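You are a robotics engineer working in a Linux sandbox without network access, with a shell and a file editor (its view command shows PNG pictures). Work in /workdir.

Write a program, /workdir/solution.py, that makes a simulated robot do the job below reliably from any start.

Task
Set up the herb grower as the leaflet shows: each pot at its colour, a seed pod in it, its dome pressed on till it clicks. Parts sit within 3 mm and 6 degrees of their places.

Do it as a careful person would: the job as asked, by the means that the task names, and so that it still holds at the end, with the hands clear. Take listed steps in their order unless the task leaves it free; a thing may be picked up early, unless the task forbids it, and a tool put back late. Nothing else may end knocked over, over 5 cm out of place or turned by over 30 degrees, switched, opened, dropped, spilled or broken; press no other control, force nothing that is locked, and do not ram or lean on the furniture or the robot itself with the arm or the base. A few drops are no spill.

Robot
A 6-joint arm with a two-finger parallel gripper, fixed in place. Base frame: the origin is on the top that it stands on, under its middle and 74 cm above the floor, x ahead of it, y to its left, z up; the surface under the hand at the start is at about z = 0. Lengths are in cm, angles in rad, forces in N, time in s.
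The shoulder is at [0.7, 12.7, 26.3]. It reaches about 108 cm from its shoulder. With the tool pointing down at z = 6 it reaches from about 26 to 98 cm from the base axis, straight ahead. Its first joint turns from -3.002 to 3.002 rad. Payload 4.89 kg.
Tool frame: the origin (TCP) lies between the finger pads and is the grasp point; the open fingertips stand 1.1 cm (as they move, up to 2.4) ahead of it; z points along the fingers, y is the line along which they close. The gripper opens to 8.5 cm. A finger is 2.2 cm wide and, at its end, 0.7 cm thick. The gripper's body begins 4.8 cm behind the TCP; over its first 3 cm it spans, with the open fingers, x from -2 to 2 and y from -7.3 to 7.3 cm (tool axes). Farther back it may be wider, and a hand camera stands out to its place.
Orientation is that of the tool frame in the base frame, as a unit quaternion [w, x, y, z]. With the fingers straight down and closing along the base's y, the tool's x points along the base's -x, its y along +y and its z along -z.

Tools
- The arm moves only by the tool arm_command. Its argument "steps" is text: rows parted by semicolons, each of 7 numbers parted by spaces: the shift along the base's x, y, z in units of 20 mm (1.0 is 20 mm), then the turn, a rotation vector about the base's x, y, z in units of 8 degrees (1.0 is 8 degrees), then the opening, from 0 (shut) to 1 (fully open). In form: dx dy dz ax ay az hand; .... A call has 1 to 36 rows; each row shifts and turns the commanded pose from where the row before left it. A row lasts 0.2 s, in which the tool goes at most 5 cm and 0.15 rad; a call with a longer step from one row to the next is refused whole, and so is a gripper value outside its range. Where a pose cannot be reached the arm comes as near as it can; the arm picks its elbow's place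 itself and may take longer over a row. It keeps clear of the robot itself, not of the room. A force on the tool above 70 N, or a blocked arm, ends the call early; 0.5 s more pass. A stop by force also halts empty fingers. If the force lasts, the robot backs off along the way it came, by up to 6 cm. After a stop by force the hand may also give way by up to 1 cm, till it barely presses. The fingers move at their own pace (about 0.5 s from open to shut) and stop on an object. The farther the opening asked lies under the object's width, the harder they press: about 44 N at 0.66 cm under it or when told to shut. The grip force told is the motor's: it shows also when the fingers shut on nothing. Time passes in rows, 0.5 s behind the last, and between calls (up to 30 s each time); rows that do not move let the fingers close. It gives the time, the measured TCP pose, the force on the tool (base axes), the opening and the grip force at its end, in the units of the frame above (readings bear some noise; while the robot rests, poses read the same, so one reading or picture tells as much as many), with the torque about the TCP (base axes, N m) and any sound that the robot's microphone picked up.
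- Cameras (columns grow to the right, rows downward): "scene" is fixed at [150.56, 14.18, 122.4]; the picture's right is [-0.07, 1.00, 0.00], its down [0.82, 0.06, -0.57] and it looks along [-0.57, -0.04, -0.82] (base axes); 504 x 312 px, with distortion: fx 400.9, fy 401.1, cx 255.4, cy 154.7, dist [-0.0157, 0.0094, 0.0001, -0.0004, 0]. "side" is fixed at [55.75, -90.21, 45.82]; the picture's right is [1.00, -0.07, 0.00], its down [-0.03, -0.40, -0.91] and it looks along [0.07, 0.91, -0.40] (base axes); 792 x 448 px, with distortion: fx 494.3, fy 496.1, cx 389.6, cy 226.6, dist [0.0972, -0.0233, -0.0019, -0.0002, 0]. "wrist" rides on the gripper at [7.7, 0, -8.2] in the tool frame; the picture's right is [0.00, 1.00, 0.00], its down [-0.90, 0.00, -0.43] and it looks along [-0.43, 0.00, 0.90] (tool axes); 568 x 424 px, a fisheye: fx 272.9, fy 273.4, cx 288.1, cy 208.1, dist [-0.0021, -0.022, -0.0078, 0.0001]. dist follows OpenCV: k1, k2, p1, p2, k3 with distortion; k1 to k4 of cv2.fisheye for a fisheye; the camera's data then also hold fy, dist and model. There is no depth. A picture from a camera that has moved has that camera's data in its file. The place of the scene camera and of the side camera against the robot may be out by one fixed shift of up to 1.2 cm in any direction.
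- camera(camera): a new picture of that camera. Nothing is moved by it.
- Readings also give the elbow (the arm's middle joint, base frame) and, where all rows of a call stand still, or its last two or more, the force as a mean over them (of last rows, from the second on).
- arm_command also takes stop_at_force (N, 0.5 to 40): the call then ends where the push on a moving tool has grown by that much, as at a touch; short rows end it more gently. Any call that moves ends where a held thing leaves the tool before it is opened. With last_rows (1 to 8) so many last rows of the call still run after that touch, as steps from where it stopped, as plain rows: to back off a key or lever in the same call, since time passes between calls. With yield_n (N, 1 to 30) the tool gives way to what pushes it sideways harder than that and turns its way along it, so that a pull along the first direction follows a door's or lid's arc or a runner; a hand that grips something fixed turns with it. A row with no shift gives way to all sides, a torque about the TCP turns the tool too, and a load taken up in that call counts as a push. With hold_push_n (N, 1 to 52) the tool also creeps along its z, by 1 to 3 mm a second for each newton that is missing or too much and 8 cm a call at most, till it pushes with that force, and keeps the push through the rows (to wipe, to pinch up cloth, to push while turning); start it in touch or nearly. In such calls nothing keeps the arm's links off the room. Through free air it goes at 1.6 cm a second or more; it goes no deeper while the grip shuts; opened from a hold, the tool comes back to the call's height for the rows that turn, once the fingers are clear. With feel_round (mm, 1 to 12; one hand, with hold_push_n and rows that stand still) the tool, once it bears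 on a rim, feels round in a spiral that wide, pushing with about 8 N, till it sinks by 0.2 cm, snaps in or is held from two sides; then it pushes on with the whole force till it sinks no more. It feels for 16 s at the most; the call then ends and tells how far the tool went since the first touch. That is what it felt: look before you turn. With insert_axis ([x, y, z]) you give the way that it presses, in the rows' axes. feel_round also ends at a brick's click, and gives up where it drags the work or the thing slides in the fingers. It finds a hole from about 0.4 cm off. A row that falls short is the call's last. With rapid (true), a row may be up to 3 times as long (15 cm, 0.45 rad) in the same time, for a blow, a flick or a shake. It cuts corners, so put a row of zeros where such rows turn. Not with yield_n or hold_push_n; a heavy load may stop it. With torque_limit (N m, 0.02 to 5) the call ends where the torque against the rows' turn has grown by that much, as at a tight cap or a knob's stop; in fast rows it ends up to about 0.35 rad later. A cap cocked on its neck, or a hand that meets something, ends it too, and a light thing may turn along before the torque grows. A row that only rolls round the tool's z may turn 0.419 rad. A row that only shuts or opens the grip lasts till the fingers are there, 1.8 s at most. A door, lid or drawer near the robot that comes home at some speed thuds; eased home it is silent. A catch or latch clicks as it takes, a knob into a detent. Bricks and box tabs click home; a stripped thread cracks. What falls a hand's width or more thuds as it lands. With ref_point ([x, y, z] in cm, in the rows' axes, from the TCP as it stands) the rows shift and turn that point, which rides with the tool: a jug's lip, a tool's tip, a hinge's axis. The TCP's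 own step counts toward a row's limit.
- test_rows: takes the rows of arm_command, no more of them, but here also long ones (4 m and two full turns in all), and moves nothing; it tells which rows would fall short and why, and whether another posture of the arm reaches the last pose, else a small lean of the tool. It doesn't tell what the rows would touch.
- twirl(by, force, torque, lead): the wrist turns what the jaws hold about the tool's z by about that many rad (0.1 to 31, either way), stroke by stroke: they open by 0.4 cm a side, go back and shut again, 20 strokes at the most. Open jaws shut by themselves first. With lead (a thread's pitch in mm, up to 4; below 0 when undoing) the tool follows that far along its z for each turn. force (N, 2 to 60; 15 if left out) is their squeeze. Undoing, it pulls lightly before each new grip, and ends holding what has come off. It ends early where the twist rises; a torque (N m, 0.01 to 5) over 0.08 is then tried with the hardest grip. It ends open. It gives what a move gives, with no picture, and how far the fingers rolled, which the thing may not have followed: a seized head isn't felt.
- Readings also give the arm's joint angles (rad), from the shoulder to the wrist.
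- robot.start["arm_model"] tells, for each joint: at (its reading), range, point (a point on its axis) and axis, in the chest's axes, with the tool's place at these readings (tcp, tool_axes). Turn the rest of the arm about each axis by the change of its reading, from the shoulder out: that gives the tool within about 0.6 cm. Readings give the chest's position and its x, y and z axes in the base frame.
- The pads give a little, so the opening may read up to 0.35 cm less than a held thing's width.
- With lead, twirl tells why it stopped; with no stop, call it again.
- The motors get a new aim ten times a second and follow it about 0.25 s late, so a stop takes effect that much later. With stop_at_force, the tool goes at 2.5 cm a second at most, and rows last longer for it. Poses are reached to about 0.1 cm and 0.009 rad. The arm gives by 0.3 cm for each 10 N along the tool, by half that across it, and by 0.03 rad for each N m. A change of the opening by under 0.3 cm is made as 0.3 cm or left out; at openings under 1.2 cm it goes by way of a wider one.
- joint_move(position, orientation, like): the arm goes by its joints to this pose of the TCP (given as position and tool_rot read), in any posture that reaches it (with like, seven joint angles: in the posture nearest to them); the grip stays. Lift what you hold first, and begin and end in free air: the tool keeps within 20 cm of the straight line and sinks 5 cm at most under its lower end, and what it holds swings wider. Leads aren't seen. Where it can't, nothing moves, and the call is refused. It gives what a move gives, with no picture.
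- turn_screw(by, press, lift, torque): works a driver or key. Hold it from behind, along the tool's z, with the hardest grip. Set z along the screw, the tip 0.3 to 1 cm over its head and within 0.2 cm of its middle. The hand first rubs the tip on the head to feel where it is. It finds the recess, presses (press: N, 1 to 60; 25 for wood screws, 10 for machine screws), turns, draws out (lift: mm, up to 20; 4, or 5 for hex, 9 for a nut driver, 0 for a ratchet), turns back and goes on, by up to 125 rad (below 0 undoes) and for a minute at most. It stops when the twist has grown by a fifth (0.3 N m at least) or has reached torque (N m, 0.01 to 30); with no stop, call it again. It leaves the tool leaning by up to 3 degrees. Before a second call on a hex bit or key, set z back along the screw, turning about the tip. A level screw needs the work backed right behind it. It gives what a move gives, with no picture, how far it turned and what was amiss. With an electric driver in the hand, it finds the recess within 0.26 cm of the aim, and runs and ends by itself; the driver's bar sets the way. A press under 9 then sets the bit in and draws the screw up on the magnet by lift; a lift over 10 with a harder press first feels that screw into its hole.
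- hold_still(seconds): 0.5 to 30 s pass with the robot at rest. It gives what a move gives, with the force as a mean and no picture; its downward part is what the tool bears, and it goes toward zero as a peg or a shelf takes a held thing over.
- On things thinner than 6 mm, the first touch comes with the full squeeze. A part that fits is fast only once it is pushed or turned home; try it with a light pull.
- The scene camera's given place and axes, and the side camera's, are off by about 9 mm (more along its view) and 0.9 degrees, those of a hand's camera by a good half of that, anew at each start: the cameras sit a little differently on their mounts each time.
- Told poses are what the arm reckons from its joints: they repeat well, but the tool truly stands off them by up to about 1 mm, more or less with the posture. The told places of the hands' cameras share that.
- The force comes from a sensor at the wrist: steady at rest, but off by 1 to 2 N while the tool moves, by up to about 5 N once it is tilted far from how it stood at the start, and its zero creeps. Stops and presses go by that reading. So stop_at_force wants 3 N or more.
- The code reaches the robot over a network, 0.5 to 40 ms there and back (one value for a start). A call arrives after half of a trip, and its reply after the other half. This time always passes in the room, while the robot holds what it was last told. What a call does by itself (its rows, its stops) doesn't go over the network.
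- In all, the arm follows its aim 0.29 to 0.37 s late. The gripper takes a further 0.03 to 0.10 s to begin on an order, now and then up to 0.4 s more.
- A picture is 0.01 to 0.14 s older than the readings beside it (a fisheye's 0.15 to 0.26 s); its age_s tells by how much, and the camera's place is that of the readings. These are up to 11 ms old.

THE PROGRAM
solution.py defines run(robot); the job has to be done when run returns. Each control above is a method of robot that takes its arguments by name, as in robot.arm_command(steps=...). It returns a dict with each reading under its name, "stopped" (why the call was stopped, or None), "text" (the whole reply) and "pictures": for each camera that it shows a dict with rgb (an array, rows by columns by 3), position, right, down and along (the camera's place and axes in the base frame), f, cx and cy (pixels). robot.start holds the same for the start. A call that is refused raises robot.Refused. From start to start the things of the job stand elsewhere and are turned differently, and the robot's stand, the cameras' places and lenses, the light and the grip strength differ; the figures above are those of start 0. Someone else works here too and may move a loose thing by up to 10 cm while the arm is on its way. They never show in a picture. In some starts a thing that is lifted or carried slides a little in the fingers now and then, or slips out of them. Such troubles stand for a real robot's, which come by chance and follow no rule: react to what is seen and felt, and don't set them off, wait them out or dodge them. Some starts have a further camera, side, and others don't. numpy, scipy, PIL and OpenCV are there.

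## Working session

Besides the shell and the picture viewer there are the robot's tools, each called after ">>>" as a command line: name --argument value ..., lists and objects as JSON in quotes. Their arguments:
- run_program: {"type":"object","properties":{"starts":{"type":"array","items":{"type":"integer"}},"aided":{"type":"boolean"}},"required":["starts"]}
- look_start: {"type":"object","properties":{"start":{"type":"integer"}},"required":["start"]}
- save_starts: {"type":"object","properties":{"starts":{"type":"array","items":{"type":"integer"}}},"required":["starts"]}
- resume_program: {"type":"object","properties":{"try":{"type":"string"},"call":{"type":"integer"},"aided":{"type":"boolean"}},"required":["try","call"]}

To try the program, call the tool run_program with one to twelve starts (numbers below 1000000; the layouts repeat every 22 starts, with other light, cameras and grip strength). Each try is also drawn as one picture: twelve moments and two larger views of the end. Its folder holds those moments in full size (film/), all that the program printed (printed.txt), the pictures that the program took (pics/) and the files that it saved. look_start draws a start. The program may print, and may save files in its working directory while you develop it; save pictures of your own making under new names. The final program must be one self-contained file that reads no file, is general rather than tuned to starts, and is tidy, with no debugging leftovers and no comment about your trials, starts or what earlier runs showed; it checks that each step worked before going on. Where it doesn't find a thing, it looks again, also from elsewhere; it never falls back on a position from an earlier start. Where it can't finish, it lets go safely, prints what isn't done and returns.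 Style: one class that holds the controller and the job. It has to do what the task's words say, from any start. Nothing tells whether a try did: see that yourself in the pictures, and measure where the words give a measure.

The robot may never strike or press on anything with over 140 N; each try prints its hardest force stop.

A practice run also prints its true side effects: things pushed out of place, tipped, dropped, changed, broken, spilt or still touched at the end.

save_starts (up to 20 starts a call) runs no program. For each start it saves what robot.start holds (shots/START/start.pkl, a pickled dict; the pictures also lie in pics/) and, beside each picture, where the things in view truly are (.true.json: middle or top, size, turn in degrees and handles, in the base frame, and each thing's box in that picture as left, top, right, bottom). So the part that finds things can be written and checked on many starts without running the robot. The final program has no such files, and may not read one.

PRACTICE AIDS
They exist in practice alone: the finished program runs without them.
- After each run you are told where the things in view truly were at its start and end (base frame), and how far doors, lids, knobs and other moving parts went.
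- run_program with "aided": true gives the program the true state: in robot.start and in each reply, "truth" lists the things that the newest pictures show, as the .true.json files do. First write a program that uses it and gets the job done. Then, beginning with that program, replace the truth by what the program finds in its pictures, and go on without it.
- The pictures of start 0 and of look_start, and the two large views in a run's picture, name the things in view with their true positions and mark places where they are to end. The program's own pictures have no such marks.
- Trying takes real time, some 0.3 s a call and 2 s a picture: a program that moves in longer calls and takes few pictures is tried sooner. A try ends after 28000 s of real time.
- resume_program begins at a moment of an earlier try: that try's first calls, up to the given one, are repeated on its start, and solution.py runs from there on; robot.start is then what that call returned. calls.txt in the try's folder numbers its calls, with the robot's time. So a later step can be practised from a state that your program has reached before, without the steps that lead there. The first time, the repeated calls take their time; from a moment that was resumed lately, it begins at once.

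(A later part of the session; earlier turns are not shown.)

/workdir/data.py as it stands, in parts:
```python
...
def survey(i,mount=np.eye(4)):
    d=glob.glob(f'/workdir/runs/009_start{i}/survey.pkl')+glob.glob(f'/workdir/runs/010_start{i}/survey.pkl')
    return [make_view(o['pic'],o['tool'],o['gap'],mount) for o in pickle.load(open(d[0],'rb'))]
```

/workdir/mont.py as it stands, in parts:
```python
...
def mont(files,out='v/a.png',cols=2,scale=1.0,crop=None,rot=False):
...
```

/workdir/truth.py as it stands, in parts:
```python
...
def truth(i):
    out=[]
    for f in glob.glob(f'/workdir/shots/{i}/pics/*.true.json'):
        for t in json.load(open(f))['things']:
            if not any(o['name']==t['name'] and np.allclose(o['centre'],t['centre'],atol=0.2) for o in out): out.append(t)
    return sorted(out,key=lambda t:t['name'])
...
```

```bash
cd /workdir && cat src/a_geometry.py src/c_camera.py
```

```text
from types import SimpleNamespace as Record

import cv2
import numpy as np
from scipy.spatial.transform import Rotation

# ---------------------------------------------------------------- geometry (cm, rad)

X, Y, Z = np.eye(3)


def unit(v):
    v = np.asarray(v, float)
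    return v / (np.linalg.norm(v, axis=-1, keepdims=True) + 1e-12)


def turn(vector):
    return cv2.Rodrigues(np.asarray(vector, float))[0]


def turn_vector(matrix):
    return Rotation.from_matrix(matrix).as_rotvec()


def pose(position=(0, 0, 0), rotation=None):
    matrix = np.eye(4)
    matrix[:3, 3] = position
    if rotation is not None:
        matrix[:3, :3] = rotation
    return matrix


def inverse(frame):
    return pose(-frame[:3, 3] @ frame[:3, :3], frame[:3, :3].T)


def apply(frame, points):
    return np.asarray(points, float) @ frame[:3, :3].T + frame[:3, 3]


def shifted(frame, offset):
    return pose(frame[:3, 3] + offset, frame[:3, :3])


def axes(z_axis, x_hint):
    """The rotation with this z axis whose x axis lies nearest to the hint."""
    z_axis = unit(z_axis)
    x_axis = unit(x_hint - z_axis * np.dot(x_hint, z_axis))
    return np.column_stack([x_axis, np.cross(z_axis, x_axis), z_axis])


def heading(angle):
    return np.array([np.cos(angle), np.sin(angle), 0.0])


def bearing(vector):
    return np.arctan2(vector[1], vector[0])


def angle_between(a, b):
    return np.arctan2(np.linalg.norm(np.cross(a, b)), np.dot(a, b))


def distance(a, b):
    """Shift and turn between two poses."""
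    return np.linalg.norm(a[:3, 3] - b[:3, 3]), np.linalg.norm(turn_vector(a[:3, :3] @ b[:3, :3].T))


def grid(*ranges):
    return np.stack(np.meshgrid(*ranges, indexing="ij"), -1).reshape(-1, len(ranges))


# ---------------------------------------------------------------- shapes

def rectangle(half_x, half_y, x=0.0, y=0.0, radius=0.0):
    corners = np.array([(1, 1), (-1, 1), (-1, -1), (1, -1)], float)
    if not radius:
        return corners * (half_x, half_y) + (x, y)
    arcs = [corner * (half_x - radius, half_y - radius) + radius * heading((k + part) * np.pi / 2)[:2]
            for k, corner in enumerate(corners) for part in np.linspace(0, 1, 4)]
    return np.array(arcs) + (x, y)


def keyed_rectangle(half_x, half_y, cut, y=0.0):
    corners = rectangle(half_x, half_y, 0, y)
    return np.vstack([corners[0] - (0, cut), corners[0] - (cut, 0), corners[1:]])


def circle(radius, x=0.0, y=0.0, count=36):
    angles = np.arange(count) * 2 * np.pi / count
    return np.column_stack([x + radius * np.cos(angles), y + radius * np.sin(angles)])


def plane_field(outline, holes=(), cell=0.04):
    """Signed distance to a polygon with holes, as a function of two coordinate arrays."""
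    low, high = outline.min(0) - 0.5, outline.max(0) + 0.5
    mask = np.zeros(tuple(np.ceil((high - low) / cell).astype(int)[::-1] + 1), np.uint8)
    for polygon, value in [(outline, 1)] + [(hole, 0) for hole in holes]:
        cv2.fillPoly(mask, [np.round((polygon - low) / cell * 16).astype(np.int32)], value, shift=4)
    table = cell * (cv2.distanceTransform(1 - mask, cv2.DIST_L2, 5)
                    - np.maximum(cv2.distanceTransform(mask, cv2.DIST_L2, 5) - 1, 0))

    def field(u, v):
        near_u, near_v = np.clip(u, low[0], high[0]), np.clip(v, low[1], high[1])
        rows, columns = ((near_v - low[1]) / cell + 0.5).astype(int), ((near_u - low[0]) / cell + 0.5).astype(int)
        return table[rows, columns] + np.hypot(u - near_u, v - near_v)
    return field


def prism(outline, bottom, top, holes=(), cell=0.04):
    flat = plane_field(outline, holes, cell)

    def field(points):
        across = flat(points[..., 0], points[..., 1])
        along = np.abs(points[..., 2] - (bottom + top) / 2) - (top - bottom) / 2
        return np.minimum(np.maximum(across, along), 0) + np.hypot(np.maximum(across, 0), np.maximum(along, 0))
    return field


def line(start, end, step=0.4):
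    """Samples of a straight edge: rows of point and tangent."""
    start, end = np.asarray(start, float), np.asarray(end, float)
    count = max(1, int(round(np.linalg.norm(end - start) / step)))
    points = start + np.outer((np.arange(count) + 0.5) / count, end - start)
    return np.hstack([points, np.tile(unit(end - start), (count, 1))])


def loop(outline, z, step=0.4):
    return np.vstack([line((*a, z), (*b, z), step) for a, b in zip(outline, np.roll(outline, -1, 0))])


def uprights(outline, bottom, top, step=0.4):
    return np.vstack([line((*corner, bottom), (*corner, top), step) for corner in outline])


def block_edges(outline, bottom, top, step=0.4):
    return [loop(outline, bottom, step), loop(outline, top, step), uprights(outline, bottom, top, step)]


def solid(fields, edges, **more):
    """A shape made of prisms, with the edges that it shows."""
    edges = np.vstack(edges)
    return Record(field=lambda points: np.minimum.reduce([field(points) for field in fields]),
                  edges=lambda eye: edges, skin=edges[::3, :3], round=False,
                  reach=np.linalg.norm(edges[:, :3], axis=1).max(), **more)


def lathed(profile, marks=(), count=40, **more):
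    """A shape turned about z from a profile of (radius, height); marks are rings painted on it."""
    profile = np.array(profile, float)
    flat = plane_field(np.vstack([profile, profile[::-1] * (-1, 1)]), cell=0.02)
    along = unit(np.diff(profile, axis=0))
    normals = np.column_stack([along[:, 1], -along[:, 0]])
    sharp = np.sum(along[1:] * along[:-1], axis=1) < 0.8
    spokes = np.column_stack([circle(1, count=count), np.zeros(count)])
    tangents = np.cross(Z, spokes)

    def ring(radius, height):
        return np.hstack([spokes * radius + Z * height, tangents])

    def edges(eye):
        facing = (normals[:, :1] * (spokes @ eye - profile[:-1, :1]) + normals[:, 1:] * (eye[2] - profile[:-1, 1:])) > 0
        found = [ring(*mark)[::2] for mark in marks]
        for k, joint in enumerate(profile[1:-1]):
            found.append(ring(*joint)[(facing[k] | facing[k + 1]) if sharp[k] else (facing[k] != facing[k + 1])])
        for (r0, z0), (r1, z1), normal in zip(profile[:-1], profile[1:], normals):
            if normal[0] > 0.05:
                cosine = (r0 - normal[1] / normal[0] * (eye[2] - z0)) / (np.hypot(*eye[:2]) + 1e-9)
                for side in (-1, 1) if abs(cosine) < 1 else ():
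                    spoke = heading(bearing(eye) + side * np.arccos(cosine))
                    found.append(line(spoke * r0 + Z * z0, spoke * r1 + Z * z1, 0.25))
        return np.vstack(found)

    skin = np.vstack([ring(*joint)[::3, :3] for joint in profile[1:-1]])
    return Record(field=lambda points: flat(np.hypot(points[..., 0], points[..., 1]), points[..., 2]),
                  edges=edges, skin=skin, round=True, reach=np.linalg.norm(skin, axis=1).max(), **more)


# ---------------------------------------------------------------- pictures

def fingertip(gap):
    """How far the fingertips stand ahead of the TCP at this opening."""
    return np.sqrt(5.7 ** 2 - (gap / 2 - 0.5) ** 2) - 3.25


def project(view, local):
    """Pixels of points given in the camera's axes."""
    k = view.dist
    radius = np.hypot(local[..., 0], local[..., 1]) + 1e-9
    angle = np.minimum(np.arctan2(radius, local[..., 2]), 1.4)
    square = angle * angle
    scale = angle * (1 + square * (k[0] + square * (k[1] + square * (k[2] + square * k[3])))) / radius
    return local[..., :2] * scale[..., None] * view.focal + view.centre


def pixels(view, points):
    return project(view, apply(inverse(view.eye), points))


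def rays(view, pixel):
    """Directions in the base frame through these pixels."""
    flat = (np.asarray(pixel, float) - view.centre) / view.focal
    bent = np.linalg.norm(flat, axis=-1, keepdims=True) + 1e-9
    angles = np.linspace(0, 1.25, 200)
    table = project(view, np.column_stack([np.sin(angles), 0 * angles, np.cos(angles)]))[:, 0]
    angle = np.interp(bent, (table - view.centre[0]) / view.focal[0], angles)
    return np.concatenate([flat / bent * np.sin(angle), np.cos(angle)], -1) @ view.eye[:3, :3].T


def sample(image, pixel):
    pixel = np.asarray(pixel, np.float32)
    flat = pixel.reshape(-1, 2)
    padded = np.zeros((len(flat) // 1024 + 1, 1024, 2), np.float32)
    padded.reshape(-1, 2)[:len(flat)] = flat
    values = cv2.remap(image, padded, None, cv2.INTER_LINEAR)
    return values.reshape(-1, *image.shape[2:])[:len(flat)].reshape(pixel.shape[:-1] + image.shape[2:])


def free_area(view, margin):
    """The part of the picture that neither the fingers nor the rim of the lens cover."""
    height, width = view.rgb.shape[:2]
    mask = np.zeros((height, width), np.uint8)
    cv2.circle(mask, tuple(int(c) for c in view.centre), int(view.focal[0] * 1.0), 1, -1)
    half, tip = view.gap / 2, fingertip(view.gap)
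    pieces = [[(1.1, half, tip), (1.1, half + 0.7, tip), (1.1, half, tip - 3.8), (1.1, half + 0.7, tip - 3.8)],
              [(0.8, half, tip - 0.8), (0.8, half + 1.3, tip - 0.8), (0.8, half, tip - 4), (0.8, half + 1.6, tip - 4)],
              [(1.9, half + 0.1, tip - 4), (1.9, half + 1.5, tip - 4), (1.9, 0.4, -7.5), (1.9, 2.5, -7.5)],
              [(1.4, half + 0.5, tip - 4.2), (1.4, half + 3.2, tip - 4.2), (1.4, 7.4, -7.5), (1.4, 2, -7.5)]]
    for piece in pieces:
        for side in (-1, 1):
            corners = np.array(piece) * (1, side, 1)
            outline = pixels(view, apply(view.tool, np.vstack([corners, corners * (-1, 1, 1)])))
            cv2.fillConvexPoly(mask, cv2.convexHull(np.round(outline).astype(np.int32)), 0)
    mask[:1], mask[-14:], mask[:, :1], mask[:, -1:] = 0, 0, 0, 0
    return cv2.erode(mask, np.ones((2 * margin + 1, 2 * margin + 1), np.uint8)).astype(np.float32)


def make_view(picture, tool, gap, mount):
    """A picture of the hand camera with all that is needed to measure in it."""
    told = pose(picture["position"], np.column_stack([picture["right"], picture["down"], picture["along"]]))
    told[:3, :3] = Rotation.from_matrix(told[:3, :3]).as_matrix()
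    view = Record(rgb=np.ascontiguousarray(picture["rgb"]), told=told, eye=told @ mount, tool=tool, gap=gap,
                  focal=np.array([picture["f"], picture["fy"]]), centre=np.array([picture["cx"], picture["cy"]]),
                  dist=np.asarray(picture["dist"], float))
    view.smooth = cv2.GaussianBlur(view.rgb.astype(np.float32), (0, 0), 0.7)
    view.slopes = [cv2.Scharr(view.smooth, cv2.CV_32F, 1 - k, k) / 32 for k in range(2)]
    view.free = free_area(view, 3)
    return view


# ---------------------------------------------------------------- fitting shapes to the edges in pictures

SIGHT_STEPS = np.array([0.12, 0.25, 0.4, 0.6, 0.85, 1.15, 1.5, 2, 2.6, 3.3, 4, 4.8, 5.6, 6.5, 7.5, 8.5, 10, 12])


def hidden_by(shape, frame, points, eye, depth):
    """Which of these points (base frame) the shape hides from the eye."""
    back = inverse(frame)
    points, eye = apply(back, points), apply(back, eye)
    sight = points[:, None] + unit(eye - points)[:, None] * SIGHT_STEPS[:, None]
    return shape.field(sight).min(1) < -depth


def visible_edges(view, shape, frame, others=()):
    """Edge samples (in the shape's axes) that this view can show, and the share of them that is not covered."""
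    eye = view.eye[:3, 3]
    edges = shape.edges(apply(inverse(frame), eye))
    edges = edges[~hidden_by(shape, frame, apply(frame, edges[:, :3]), eye, 0.025)]
    points = apply(frame, edges[:, :3])
    steep = np.abs(np.sum(unit(points - eye) * (edges[:, 3:] @ frame[:3, :3].T), 1)) > 0.97
    shown = (sample(view.free, pixels(view, points)) > 0.99) & ~steep
    for other in others:
        if np.linalg.norm(other.pose[:3, 3] - frame[:3, 3]) < other.shape.reach + shape.reach + 5:
            shown &= ~hidden_by(other.shape, other.pose, points, eye, 0.025)
    return edges[shown], shown.sum() / max(1, (~steep).sum())


def outline_pixels(view, frame, edges):
    """Pixels of edge samples and the edges' normals in the picture."""
    local = inverse(view.eye) @ frame
    pixel = project(view, apply(local, edges[:, :3]))
    tangent = unit(project(view, apply(local, edges[:, :3] + 0.01 * edges[:, 3:])) - pixel)
    return pixel, tangent[:, ::-1] * (1, -1)


def edge_strength(view, pixel, normal):
    """How strong an edge with this normal is at these pixels."""
    slope_x, slope_y = sample(view.slopes[0], pixel), sample(view.slopes[1], pixel)
    across = slope_x * normal[..., :1] + slope_y * normal[..., 1:]
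    along = slope_y * normal[..., :1] - slope_x * normal[..., 1:]
    return np.linalg.norm(across, axis=-1), np.linalg.norm(along, axis=-1)


def find_edges(view, pixel, normal, spread):
    """For each sample the offset along its normal to the likeliest edge, and that edge's weight."""
    offsets = np.arange(-int(4 * spread + 3), int(4 * spread + 3) + 1) * 0.5
    across, along = edge_strength(view, pixel[:, None] + normal[:, None] * offsets[:, None], normal[:, None])
    before, middle, after = across[:, :-2], across[:, 1:-1], across[:, 2:]
    clear = np.maximum(middle - 1.5 * along[:, 1:-1], 0) * ((middle > before) & (middle >= after))
    weight = clear ** 2 / (clear ** 2 + 4.0 ** 2)
    merit = weight * (clear + 1) ** 0.25 * np.exp(-0.5 * (offsets[1:-1] / (1.3 * spread)) ** 2)
    best = np.arange(len(pixel)), merit.argmax(1)
    bend = before[best] - 2 * middle[best] + after[best]
    fine = np.clip(0.25 * (before[best] - after[best]) / np.minimum(bend, -1e-6), -0.25, 0.25)
    return offsets[1:-1][best[1]] + fine, weight[best]


def edge_terms(view, frame, edges, spread):
    """Offsets to the edges found, their weights, and how they change with the pose and with the camera's mount."""
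    pixel, normal = outline_pixels(view, frame, edges)
    offset, weight = find_edges(view, pixel, normal, spread)
    points = apply(frame, edges[:, :3])
    local = apply(inverse(view.eye), points)
    slope = np.column_stack([np.sum((project(view, local + 0.01 * axis) - pixel) * normal, 1) / 0.01
                             for axis in np.eye(3)])
    pull = slope @ view.eye[:3, :3].T
    by_pose = np.hstack([pull, np.cross(points - frame[:3, 3], pull)])
    by_mount = np.hstack([-slope, np.cross(slope, local)])
    return offset, weight / (1 + (offset / (0.7 * spread)) ** 2) ** 2, by_pose, by_mount


def nudged(frame, step):
    return pose(frame[:3, 3] + step[:3], turn(step[3:]) @ frame[:3, :3])


def fit(shape, guess, views, slack, spreads=(4, 2.5, 1.5, 1, 0.8), others=()):
    """Fit a shape's pose to the views; slack is how far (shift x, y, z, turn x, y, z) the guess may be off."""
    stiffness = np.diag(1 / np.square(slack)) if np.ndim(slack) == 1 else slack
    frame, matrix = guess, stiffness
    for spread in spreads:
        seen = [(view, visible_edges(view, shape, frame, others)[0]) for view in views]
        for _ in range(2):
            error = np.concatenate([frame[:3, 3] - guess[:3, 3], turn_vector(frame[:3, :3] @ guess[:3, :3].T)])
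            matrix, vector = stiffness.copy(), -stiffness @ error
            for view, edges in seen:
                if len(edges):
                    offset, weight, by_pose, _ = edge_terms(view, frame, edges, spread)
                    weighted = by_pose.T * weight / (2 * spread) ** 2
                    matrix, vector = matrix + weighted @ by_pose, vector + weighted @ offset
            frame = nudged(frame, np.linalg.solve(matrix, vector))
    score, shown = agreement(shape, frame, views, others)
    return Record(pose=frame, score=score, shown=shown, spread=np.sqrt(np.diag(np.linalg.inv(matrix))))


def agreement(shape, frame, views, others=()):
    """The share of a shape's edges that the views confirm, and how many whole views' worth of it they show."""
    total, count, shown = 0.0, 0, 0.0
    for view in views:
        edges, share = visible_edges(view, shape, frame, others)
        if len(edges):
            offset, weight = find_edges(view, *outline_pixels(view, frame, edges), 0.8)
            total += np.sum(weight * np.exp(-0.5 * (offset / 0.9) ** 2))
            count, shown = count + len(edges), shown + share
    return total / (count + 5), shown
```

```bash
cd /workdir && cat src/e_arm.py; cat ex1.py; cat data.py truth.py mont.py; cat measure.py
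```

```text
class Gardener:
    """Sets up the herb grower in the leaflet's order, with the hand camera as its eye."""

    def __init__(self, robot):
        self.robot = robot
        self.read(robot.start)
        self.opening = FULL_GAP
        self.mount = np.eye(4)
        self.things, self.fixtures, self.views = [], [], []
        self.held = None
        self.learn_arm(robot.start)

    # ------------------------------------------------------------ the arm's geometry

    def learn_arm(self, start):
        model = start["arm_model"]
        points, spins = np.array(model["point"]), np.array(model["axis"])
        side = spins[1]
        in_plane = points - np.outer(points @ side, side)
        self.shoulder = points[0] + start["chest position"]
        self.upper_arm = np.linalg.norm(in_plane[3] - in_plane[1])
        self.forearm = np.linalg.norm(in_plane[4] - in_plane[3])
        self.side_step = (points[5] - points[0]) @ side
        self.wrist_step = (points[5] - points[6]) @ spins[5]
        self.hand_length = (model["tcp"] - points[5]) @ spins[6]
        self.limits = np.delete(np.array(model["range"]), 2, 0) + (0.06, -0.06)
        self.limits[4] = (0.35, np.pi - 0.35)
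        picture = start["pictures"]["wrist"]
        self.camera_in_tool = inverse(self.tool) @ make_view(picture, self.tool, self.gap, self.mount).told

    def joints(self, frame):
        """The joint angles for a tool pose in the elbow-up posture, or None if it is out of reach."""
        x_axis, z_axis = frame[:3, 0], frame[:3, 2]
        wrist = frame[:3, 3] - self.hand_length * z_axis - self.shoulder
        spread = np.hypot(wrist[0], wrist[1])
        if spread < self.side_step + 4:
            return None
        pan = bearing(wrist) - np.arcsin(self.side_step / spread)
        out, side = heading(pan), heading(pan + np.pi / 2)
        slope = np.arctan2(-z_axis[2], z_axis @ out)
        link = np.sin(slope) * out + np.cos(slope) * Z
        target = wrist - self.wrist_step * link
        radius, height = target @ out, target[2]
        cosine = (radius ** 2 + height ** 2 - self.upper_arm ** 2 - self.forearm ** 2) / (
            2 * self.upper_arm * self.forearm)
        if abs(cosine) > 1:
            return None
        elbow = np.arccos(cosine)
        lift = np.arctan2(radius, height) - np.arctan2(self.forearm * np.sin(elbow),
                                                       self.upper_arm + self.forearm * cosine)
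        angles = np.array([pan, lift, elbow, lift + elbow + np.pi / 2 - slope, np.arccos(np.clip(z_axis @ side, -1, 1)),
                           np.arctan2(frame[:3, 1] @ link, -x_axis @ link)])
        return angles if np.all((angles > self.limits[:, 0]) & (angles < self.limits[:, 1])) else None

    def forward(self, angles):
        """The tool pose for these joint angles, and balls (centre, radius) that cover the forearm and the wrist."""
        pan, lift, elbow, pitch, swing, roll = angles
        out, side = heading(pan), heading(pan + np.pi / 2)
        slope = lift + elbow + np.pi / 2 - pitch
        upper, lower, link = (np.sin(a) * out + np.cos(a) * Z for a in (lift, lift + elbow, slope))
        z_axis = np.sin(swing) * np.cross(side, link) + np.cos(swing) * side
        x_axis = -np.cos(roll) * link - np.sin(roll) * np.cross(z_axis, link)
        end = self.shoulder + self.upper_arm * upper + self.forearm * lower
        bend = end + self.side_step * side
        tcp = bend + self.wrist_step * link + self.hand_length * z_axis
        centres = [end - 20 * lower, end - 10 * lower, end, (end + bend) / 2, bend, bend + self.wrist_step * link / 2]
        return (pose(tcp, np.column_stack([x_axis, np.cross(z_axis, x_axis), z_axis])),
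                np.column_stack([centres, np.full(len(centres), 5.5)]))

    # ------------------------------------------------------------ moving

    def read(self, reply):
        w, x, y, z = reply["tool_rot"]
        self.tool = pose(reply["position"], Rotation.from_quat([x, y, z, w]).as_matrix())
        self.gap, self.force = reply["finger_gap"], np.array(reply["ft_force"])
        self.reply = reply

    def rows(self, path, pace):
        """Rows that lead from where the tool stands through these poses, at most pace cm each."""
        rows, last = [], self.tool
        for frame in path:
            shift, spin = frame[:3, 3] - last[:3, 3], turn_vector(frame[:3, :3] @ last[:3, :3].T)
            count = int(max(np.linalg.norm(shift) / pace, np.linalg.norm(spin) / (0.035 * pace)) + 0.999) or 1
            numbers = [*(shift / 2 / count), *(np.degrees(spin) / 8 / count), self.opening / FULL_GAP]
            rows += [" ".join(f"{number:.5f}" for number in numbers)] * count
            last = frame
        return rows

    def follow(self, path, pace=4.0, **options):
        """Pass through these poses. Returns why the move was stopped, or None."""
        rows = self.rows(path, pace)
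        for first in range(0, len(rows), 36):
            self.read(self.robot.arm_command(steps=";".join(rows[first:first + 36]), **options))
            if self.reply["stopped"]:
                return self.reply["stopped"]
        return None

    def sweep(self, start, end):
        """Tool poses on the way from one pose to another when all joints turn evenly."""
        first, last = self.joints(start), self.joints(end)
        if first is None or last is None:
            return None
        fine = [self.forward(first + part * (last - first))[0] for part in np.linspace(0, 1, 7)]
        length = max(np.max(np.array(distance(a, b)) / (3.9, 0.135)) for a, b in zip(fine, fine[1:]))
        parts = np.linspace(0, 1, int(6 * length) + 2)[1:-1]
        return [self.forward(first + part * (last - first))[0] for part in parts] + [end]

    def camera_pose(self, target, direction, pitch, reach):
        """The tool pose that shows the target from this far, looking along direction and pitch away from plumb."""
        along = np.sin(pitch) * heading(direction) - np.cos(pitch) * Z
        eye = pose(target - reach * along, axes(along, heading(direction + np.pi / 2)))
        return eye @ inverse(self.camera_in_tool @ self.mount)

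    def picture(self):
        self.read(self.robot.hold_still(seconds=0.5))
        view = make_view(self.robot.camera(camera="wrist")["pictures"]["wrist"], self.tool, self.gap, self.mount)
        self.views = self.views[-30:] + [view]
        return view

FULL_GAP=8.5
def run(robot):
    import pickle,time
    g=Gardener(robot)
    g.follow([pose([*g.tool[:2,3],38],g.tool[:3,:3])])
    out=[]
    def shot(f):
        st=g.follow(g.sweep(g.tool,f))
        if st: print(st)
        g.read(robot.hold_still(seconds=0.5))
        o=robot.camera(camera='wrist')
        out.append(dict(pic=o['pictures']['wrist'],tool=g.tool,gap=g.gap))
    for r,az,p,h in [(28,30,.2,44),(28,-15,.2,44),(28,-60,.2,44),(48,-52,.25,42),(48,-24,.25,42),(48,4,.25,42),(48,32,.25,44),(72,30,.45,42),(72,8,.45,42),(72,-14,.45,42)]:
        a=np.radians(az); shot(g.camera_pose(g.shoulder*(1,1,0)+r*heading(a)+h*Z,a,p,0))
    b=[t for t in robot.start['truth'] if 'base' in t['name']][0]; c=np.array(b['centre'])+(0,0,3.5)
    shot(g.camera_pose(c,0,0.4,38))
    for a,p in [(-1.7,0.55),(0,0.15),(1.7,0.55)]:
        g.follow([pose([*g.tool[:2,3],33],g.tool[:3,:3])])
        f=g.camera_pose(c,a,p,30); g.follow(g.sweep(g.tool,pose([*f[:2,3],33],f[:3,:3]))); shot(f)
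    pickle.dump(out,open('survey.pkl','wb'))
import pickle,glob
from measure import *
from truth import truth
def survey(i,mount=np.eye(4)):
    d=glob.glob(f'/workdir/runs/009_start{i}/survey.pkl')+glob.glob(f'/workdir/runs/010_start{i}/survey.pkl')
    return [make_view(o['pic'],o['tool'],o['gap'],mount) for o in pickle.load(open(d[0],'rb'))]
import json,glob,pickle,sys
import numpy as np
def truth(i):
    out=[]
    for f in glob.glob(f'/workdir/shots/{i}/pics/*.true.json'):
        for t in json.load(open(f))['things']:
            if not any(o['name']==t['name'] and np.allclose(o['centre'],t['centre'],atol=0.2) for o in out): out.append(t)
    return sorted(out,key=lambda t:t['name'])
if __name__=='__main__':
    for i in range(0,24):
        d=pickle.load(open(f'shots/{i}/start.pkl','rb'))
        print('==',i,d['position'],d['tool_rot'],list(d['pictures']),d['pictures']['scene']['position'])
        s=''
        for t in truth(i):
            n=t['name'].split()
            n={'herb':'BASE','bamboo':'DECK','water':'GAUGE','grow':'LAMP','lamp':'POST','peat':'pod','seedling':'dome'}.get(n[0],n[0])
            s+=f"{n}({t['centre'][0]},{t['centre'][1]},{t['centre'][2]}"+(f" y{t['yaw']:.0f}" if n.isupper() or t['tilt'] else '')+(f" T{t['tilt']}" if t['tilt'] else '')+') '
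        print(s)
import sys,cv2,glob,numpy as np
def mont(files,out='v/a.png',cols=2,scale=1.0,crop=None,rot=False):
    ims=[]
    for f in files:
        im=cv2.imread(f) if isinstance(f,str) else f
        if crop: im=im[crop[1]:crop[3],crop[0]:crop[2]]
        if rot: im=im[::-1,::-1]
        im=cv2.resize(im,None,fx=scale,fy=scale,interpolation=cv2.INTER_CUBIC if scale>1 else cv2.INTER_AREA)
        if isinstance(f,str): cv2.putText(im,f.split('/')[-1][:-4],(3,14),0,0.45,(0,255,255),1)
        ims.append(im)
    h=max(i.shape[0] for i in ims); w=max(i.shape[1] for i in ims)
    rows=(len(ims)+cols-1)//cols; M=np.zeros((rows*h,cols*w,3),np.uint8)
    for k,i in enumerate(ims): M[k//cols*h:k//cols*h+i.shape[0],k%cols*w:k%cols*w+i.shape[1]]=i
    cv2.imwrite('/workdir/'+out,M)
import glob,json,sys
exec(open('/workdir/src/a_geometry.py').read()); exec(open('/workdir/src/c_camera.py').read())
from geo import load
from mont import mont
CAMT=pose([7.7,0,-8.2],Rotation.from_matrix(np.array([[0,1,0],[-0.904,0,-0.428],[-0.428,0,0.904]]).T).as_matrix())
def V(path,mount=np.eye(4),gap=8.5):
    c=load(path); told=pose(c['position'],np.column_stack([c['right'],c['down'],c['along']]))
    v=make_view(c,told@inverse(CAMT),gap,mount); v.name=path.split('/')[-3][:3]+'_'+path.split('/')[-1][:3]; return v
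def draw(view,items,scale=3,pad=12,box=None):
    im=cv2.resize(view.rgb[:,:,::-1],None,fx=scale,fy=scale,interpolation=cv2.INTER_CUBIC); allp=[]
    for shape,frame in items:
        e,_=visible_edges(view,shape,frame)
        if len(e)==0: continue
        px,_=outline_pixels(view,frame,e); allp.append(px)
        for u in (px+.5)*scale-.5: cv2.circle(im,(int(round(u[0])),int(round(u[1]))),1,(255,0,0),-1)
    if not allp: return im[:10,:10]
    a=np.vstack(allp); lo=np.maximum((a.min(0)-pad)*scale,0).astype(int); hi=((a.max(0)+pad)*scale).astype(int)
    return np.ascontiguousarray(im[lo[1]:hi[1],lo[0]:hi[0]])
def base(d):
    out=rectangle(15,6.5,radius=d['rc']); rec=keyed_rectangle(d['rx'],d['ry'],d['cut'],d['y']); tank=rectangle(d['tx'],d['ty'],0,d['y']); so=rectangle(d['s'],d['s'],0,d['sy'])
    return solid([prism(out,0,d['fl']),prism(out,0,d['lz'],[tank,so]),prism(out,0,7,[rec,so])],[loop(out,7),loop(rec,7),loop(rec,d['lz']),loop(tank,d['lz']),loop(tank,d['fl']),loop(so,7,0.2),loop(out,0)])
def deck(d):
    out=keyed_rectangle(d['hx'],d['hy'],d['cut']); H=[circle(d['r'],d['x0']+k*d['p'],d['y']) for k in range(4)]+[circle(d['gr'],d['gx'],d['gy'],16)]
    return solid([prism(out,0,.8,H)],[loop(out,.8),loop(out,0)]+[loop(h,.8) for h in H]+[loop(rectangle(d['lw'],d['lh'],d['x0']+k*d['p'],d['ly']),.8) for k in range(4)])
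def joint(jobs,mount,free_mount=True,spreads=(8,5,3,2,1.5,1,1,0.8,0.8),dims_from=3):
    # jobs: dict(make,d,free,pose,slack,views)
    for it,sp in enumerate(spreads):
      for rep in range(2):
        n=6+sum(6+len(j['free']) for j in jobs); A=np.zeros((n,n)); b=np.zeros(n); o=6
        A[:6,:6]=np.diag(1/np.square([1,1,1,.03,.03,.03] if free_mount else [1e-5]*6))
        for j in jobs:
            sh=j['make'](j['d']); m=len(j['free']); idx=np.r_[0:6,o:o+6+m]
            var=[j['make']({**j['d'],k:j['d'][k]+1e-3}) for k in j['free']] if it>=dims_from else None
            A[o:o+6,o:o+6]+=np.diag(1/np.square(j['slack'])); A[o+6:o+6+m,o+6:o+6+m]+=np.eye(m)*50
            for v in j['views']:
                v.eye=v.told@mount; e,_=visible_edges(v,sh,j['pose'])
                if len(e)<5: continue
                off,w,Jp,Jm=edge_terms(v,j['pose'],e,sp); Jd=np.zeros((len(e),m))
                if var:
                    eye=apply(inverse(j['pose']),v.eye[:3,3])
                    for k,s2 in enumerate(var):
                        e2=s2.edges(eye); dd=np.linalg.norm(e[:,None]-e2[None],axis=2); nn=dd.argmin(1); dp=(e2[nn,:3]-e[:,:3])/1e-3*(dd.min(1)<0.02)[:,None]
                        Jd[:,k]=np.sum((dp@j['pose'][:3,:3].T)*Jp[:,:3],1)
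                J=np.hstack([Jm,Jp,Jd]); W=J.T*w; A[np.ix_(idx,idx)]+=W@J; b[idx]+=W@off
            o+=6+m
        x=np.linalg.solve(A,b); mount=mount@pose(x[:3],turn(x[3:6])); o=6
        for j in jobs:
            j['pose']=nudged(j['pose'],x[o:o+6])
            for k,key in enumerate(j['free']): j['d'][key]+=x[o+6+k]
            o+=6+len(j['free'])
    for j in jobs:
        sh=j['make'](j['d'])
        for v in j['views']: v.eye=v.told@mount
        print(j['make'].__name__,j['pose'][:3,3].round(3),np.degrees(turn_vector(j['pose'][:3,:3])).round(2),{k:round(float(x),3) for k,x in j['d'].items()},[round(float(agreement(sh,j['pose'],[v])[0]),2) for v in j['views']])
    print('mount',mount[:3,3].round(3),np.degrees(turn_vector(mount[:3,:3])).round(3))
    return mount
P=lambda x,y,z,a:pose([x,y,z],turn(Z*np.radians(a)))
FLAT=[5,5,1e-4,1e-5,1e-5,1]
R5=lambda *n,mount=np.eye(4):[V(f'/workdir/runs/005_start2/pics/{k:03d}_wrist.png',mount) for k in n]
R6=lambda *n,mount=np.eye(4):[V(f'/workdir/runs/006_start2/pics/{k:03d}_wrist.png',mount) for k in n]
if __name__=='__main__':
    jb=dict(make=base,d=dict(rc=.8,rx=14.15,ry=4.15,cut=1.5,y=-1.5,tx=13.5,ty=3.5,s=.85,sy=4.8,fl=.4,lz=6.2),pose=P(48.8,2.1,0,45),slack=FLAT,views=R6(74,79,85,91,97,103,109)+R5(43,47))
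    jd=dict(make=deck,d=dict(hx=14.1,hy=4.1,cut=1.5,r=2,x0=-10.5,p=6,y=.8,gr=.72,gx=12.2,gy=-.8,lw=2.4,lh=.9,ly=-2.9),pose=P(79.1,14.1,1.6,136),slack=FLAT,views=R6(115,121,127,133,139)+R5(24,29,33))
    for j in (jb,jd): j['free']=list(j['d'])
    m=joint([jb,jd],np.eye(4)); np.save('mount2.npy',m)
    mont([draw(v,[(j['make'](j['d']),j['pose'])],2) for j,v in [(jb,jb['views'][2]),(jb,jb['views'][3]),(jd,jd['views'][0]),(jd,jd['views'][5])]],cols=2)
```

View /workdir/start0/pics/000_scene.png

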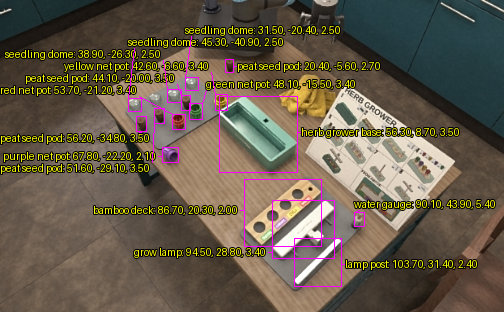

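View /workdir/start0/pics/000_side.png

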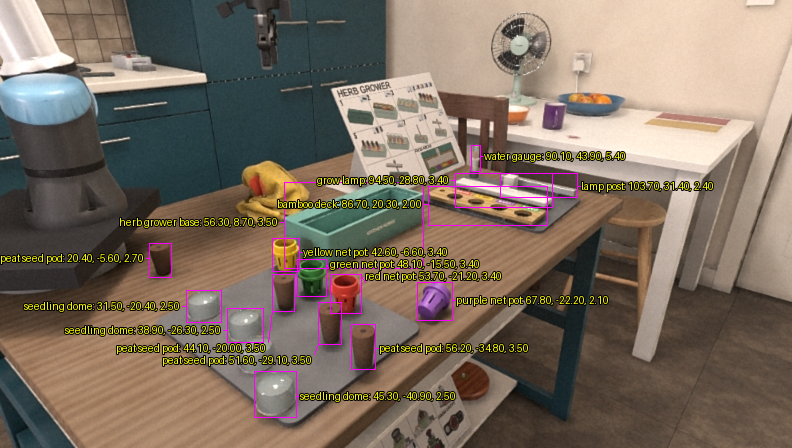

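```bash
cd /workdir && cat m2.py m3.py && python3 -c "
from truth import truth
for t in truth(0): print(t)
" && python3 -c "
from data import *
vs=survey(0)
mont([v.rgb[:,:,::-1] for v in vs[:12]],cols=3,scale=0.9)
"
```

```text
from measure import *
m=np.load('mount2.npy')
f=sorted(glob.glob('runs/007_start2/pics/*wrist.png'))[1:]
vs=[V(x,m) for x in f]
def side(v,c,W=8,H=10,s=45,z0=-1.5):
    c=np.array([c[0],c[1],0.]); d=c-v.eye[:3,3]; r=unit(np.cross(d,Z))
    u,w=np.meshgrid((np.arange(W*s)+.5)/s-W/2,z0+H-(np.arange(H*s)+.5)/s)
    im=sample(v.rgb[:,:,::-1].copy(),pixels(v,c+u[...,None]*r+w[...,None]*Z)).copy()
    for k in range(-W//2,W//2+1):
        for l in range(0,H): cv2.circle(im,(int((k+W/2)*s),int((z0+H-l)*s)),2 if l%5==0 else 1,(255,255,0),-1)
    return im
if __name__=='__main__':
    g=R6(145,151,mount=m)
    mont([side(vs[2],(62.5,-17.6)),side(vs[3],(62.5,-17.6)),side(vs[6],(51.1,-40.4)),side(vs[7],(51.1,-40.4)),side(vs[10],(41.8,-44.9)),side(vs[11],(41.8,-44.9)),side(g[0],(83,37.7),H=13,z0=-1),side(g[1],(83,37.7),H=13,z0=-1)],cols=4)
from m2 import *
def pot(d): return lathed([(0,0),(d['rb'],0),(d['rt'],d['f0']),(d['rf'],d['f0']),(d['rf'],d['f1']),(d['rn'],d['f1']),(d['rn'],5.2),(d['ri'],5.2),(d['rib'],.2),(0,.2)])
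def pod(d): return lathed([(0,0),(d['rb'],0),(d['rt'],5.4),(0,5.4)],marks=[(d['dot'],5.4)])
def dome(d): return lathed([(0,0),(d['rr'],0),(d['rr'],.2),(d['r0'],.3),(d['r1'],d['z1']),(d['r2'],d['z2']),(1.2,d['z3']),(0,3.4)])
def gauge(d): return lathed([(0,-1e-3),(d['rc'],0),(d['rc'],d['zc']),(d['rs'],d['zc']),(d['rs'],d['f0']),(d['rf'],d['f0']),(d['rf'],d['f1']),(d['rt'],d['f1']),(d['rt'],9.2),(0,9.2)])
def post(d):
    o=rectangle(d['l'],d['w']); return solid([prism(o,0,1.6)],block_edges(o,0,1.6))
def lamp(d):
    bar=rectangle(d['bx'],d['by'],0,d['y'],.4); cap=rectangle(d['c'],d['c'],0,d['cy']); nk=rectangle(d['n'],2,0,1)
    return solid([prism(bar,d['b0'],d['b1']),prism(cap,d['c0'],3.6),prism(nk,0.1,d['n1'])],[loop(bar,d['b1']),loop(bar,d['b0'])]+block_edges(cap,d['c0'],3.6)+[line((s*d['n'],0,d['n1']),(s*d['n'],1.6,d['n1'])) for s in (-1,1)])
RND=[5,5,1e-4,1e-5,1e-5,1e-5]
J=[dict(make=pot,d=dict(rb=1.5,rt=1.85,f0=3.6,f1=3.9,rf=2.35,rn=2.0,ri=1.8,rib=1.3),pose=P(62.5,-17.6,0,0),slack=RND,views=vs[0:4]),
dict(make=pod,d=dict(rb=1.15,rt=1.6,dot=.35),pose=P(51.1,-40.4,.8,0),slack=RND,views=vs[4:8]),
dict(make=dome,d=dict(rr=2.37,r0=2.28,r1=2.22,z1=2.3,r2=2.0,z2=2.9,z3=3.25),pose=P(41.8,-44.9,.8,0),slack=RND,views=vs[8:12]),
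dict(make=gauge,d=dict(rc=1.25,zc=1.8,rs=.68,f0=4.8,f1=5.2,rf=1.1,rt=.68),pose=P(83,37.7,.8,0),slack=RND,views=R6(145,151,156,mount=m)),
dict(make=post,d=dict(l=10,w=.8),pose=P(96.3,24.9,1.6,136),slack=FLAT,views=R6(127,133,139,145,151,156,mount=m)+vs[12:13]),
dict(make=lamp,d=dict(bx=12.5,by=2.2,y=-2.2,c=1.35,cy=3.1,n=1,b0=0,b1=1.2,c0=0,n1=1.2),pose=P(87.1,22.4,1.6,-44),slack=FLAT,views=R6(121,127,133,139,145,156,mount=m)+vs[12:13])]
for j in J: j['free']=list(j['d'])
joint(J,m,False,spreads=(4,3,2,1.5,1,0.8,0.8),dims_from=1)
ims=[draw(j['views'][k],[(j['make'](j['d']),j['pose'])],s) for j,k,s in [(J[0],2,4),(J[0],3,4),(J[1],2,4),(J[2],1,4),(J[2],3,4),(J[3],1,3)]]
mont(ims,cols=3)
mont([draw(J[5]['views'][k],[(j['make'](j['d']),j['pose']) for j in J[4:]],2) for k in (1,2,3)],'v/b.png',cols=2)
{'name': 'bamboo deck', 'centre': [86.7, 20.3, 2.0], 'size': [28.2, 8.2, 0.8], 'yaw': 138.0, 'tilt': 0, 'foot_top_z': [1.6, 2.4], 'box': [210, 312, 311, 374]}
{'name': 'green net pot', 'centre': [48.1, -15.5, 3.4], 'size': [4.7, 4.7, 5.2], 'yaw': -135.0, 'tilt': 0, 'foot_top_z': [0.8, 6.0], 'box': [61, 194, 86, 221]}
{'name': 'grow lamp', 'centre': [94.5, 28.8, 3.4], 'size': [25.0, 8.9, 3.6], 'yaw': -42.0, 'tilt': 0, 'foot_top_z': [1.6, 5.2], 'box': [249, 337, 328, 381]}
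{'name': 'herb grower base', 'centre': [56.3, 8.7, 3.5], 'size': [30.0, 13.0, 7.0], 'yaw': 45.0, 'tilt': 0, 'foot_top_z': [0.0, 7.0], 'box': [100, 158, 268, 322]}
{'name': 'lamp post', 'centre': [103.7, 31.4, 2.4], 'size': [1.6, 1.6, 20.0], 'yaw': 48.0, 'tilt': 90, 'foot_top_z': [1.6, 3.2], 'box': [276, 364, 330, 393]}
{'name': 'peat seed pod', 'centre': [44.1, -20.0, 3.5], 'size': [3.3, 3.3, 5.4], 'yaw': -52.0, 'tilt': 0, 'foot_top_z': [0.8, 6.2], 'box': [45, 178, 68, 201]}
{'name': 'peat seed pod', 'centre': [56.2, -34.8, 3.5], 'size': [3.3, 3.3, 5.4], 'yaw': 124.0, 'tilt': 0, 'foot_top_z': [0.8, 6.2], 'box': [30, 227, 49, 249]}
{'name': 'peat seed pod', 'centre': [20.4, -5.6, 2.7], 'size': [3.3, 3.3, 5.4], 'yaw': 6.0, 'tilt': 0, 'foot_top_z': [0.0, 5.4], 'box': [71, 36, 111, 73]}
{'name': 'peat seed pod', 'centre': [51.6, -29.1, 3.5], 'size': [3.3, 3.3, 5.4], 'yaw': 86.0, 'tilt': 0, 'foot_top_z': [0.8, 6.2], 'box': [34, 210, 54, 233]}
{'name': 'purple net pot', 'centre': [67.8, -22.2, 2.1], 'size': [4.7, 4.7, 5.2], 'yaw': 133.0, 'tilt': 75, 'foot_top_z': [-1.7, 5.9], 'box': [76, 263, 99, 291]}
{'name': 'red net pot', 'centre': [53.7, -21.2, 3.4], 'size': [4.7, 4.7, 5.2], 'yaw': -135.0, 'tilt': 0, 'foot_top_z': [0.8, 6.0], 'box': [54, 219, 78, 245]}
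{'name': 'seedling dome', 'centre': [38.9, -26.3, 2.5], 'size': [4.7, 4.7, 3.4], 'yaw': -47.0, 'tilt': 0, 'foot_top_z': [0.8, 4.2], 'box': [31, 150, 52, 178]}
{'name': 'seedling dome', 'centre': [45.3, -40.9, 2.5], 'size': [4.7, 4.7, 3.4], 'yaw': -175.0, 'tilt': 0, 'foot_top_z': [0.8, 4.2], 'box': [14, 182, 28, 204]}
{'name': 'seedling dome', 'centre': [31.5, -20.4, 2.5], 'size': [4.7, 4.7, 3.4], 'yaw': 51.0, 'tilt': 0, 'foot_top_z': [0.8, 4.2], 'box': [37, 112, 63, 143]}
{'name': 'water gauge', 'centre': [90.1, 43.9, 5.4], 'size': [2.2, 2.2, 9.2], 'yaw': -132.0, 'tilt': 0, 'foot_top_z': [0.8, 10.0], 'box': [347, 353, 362, 380]}
{'name': 'yellow net pot', 'centre': [42.6, -6.6, 3.4], 'size': [4.7, 4.7, 5.2], 'yaw': 10.0, 'tilt': 0, 'foot_top_z': [0.8, 6.0], 'box': [81, 164, 112, 194]}
```

View /workdir/v/a.png

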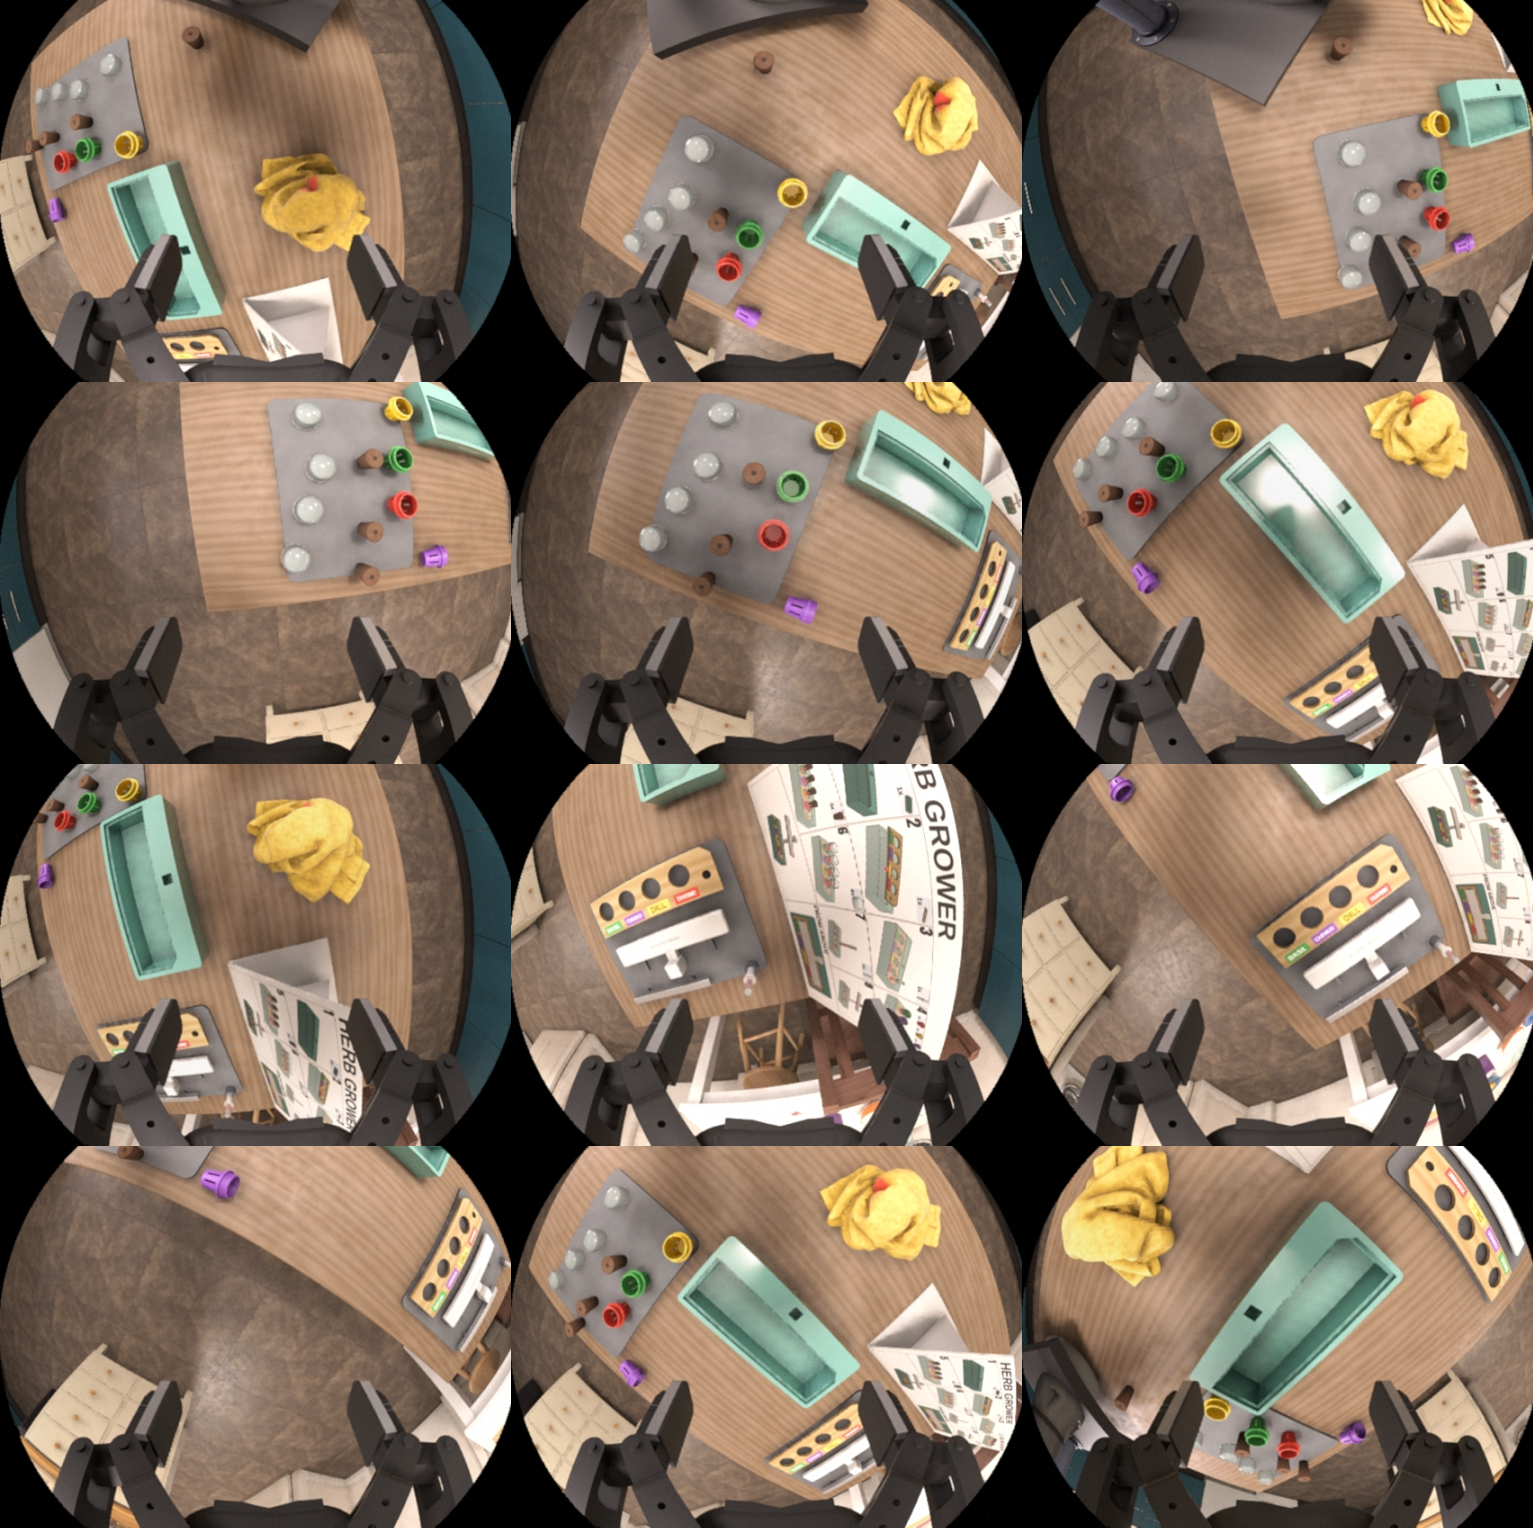

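```bash
cd /workdir && cat > col.py <<'E'
from data import *
import pickle
def name(t):
    n=t['name'].split()
    return {'herb':'base','bamboo':'deck','water':'gauge','grow':'lamp','lamp':'post','peat':'pod','seedling':'dome'}.get(n[0],n[0])
if __name__=='__main__':
  ims=[]
  for i in range(22):
    vs=survey(i); ims.append(vs[4].rgb[:,:,::-1])
  mont(ims[:12],cols=4,scale=0.7); mont(ims[12:],'v/b.png',cols=4,scale=0.7)
E
python3 col.py
```

```text
(no output)
```

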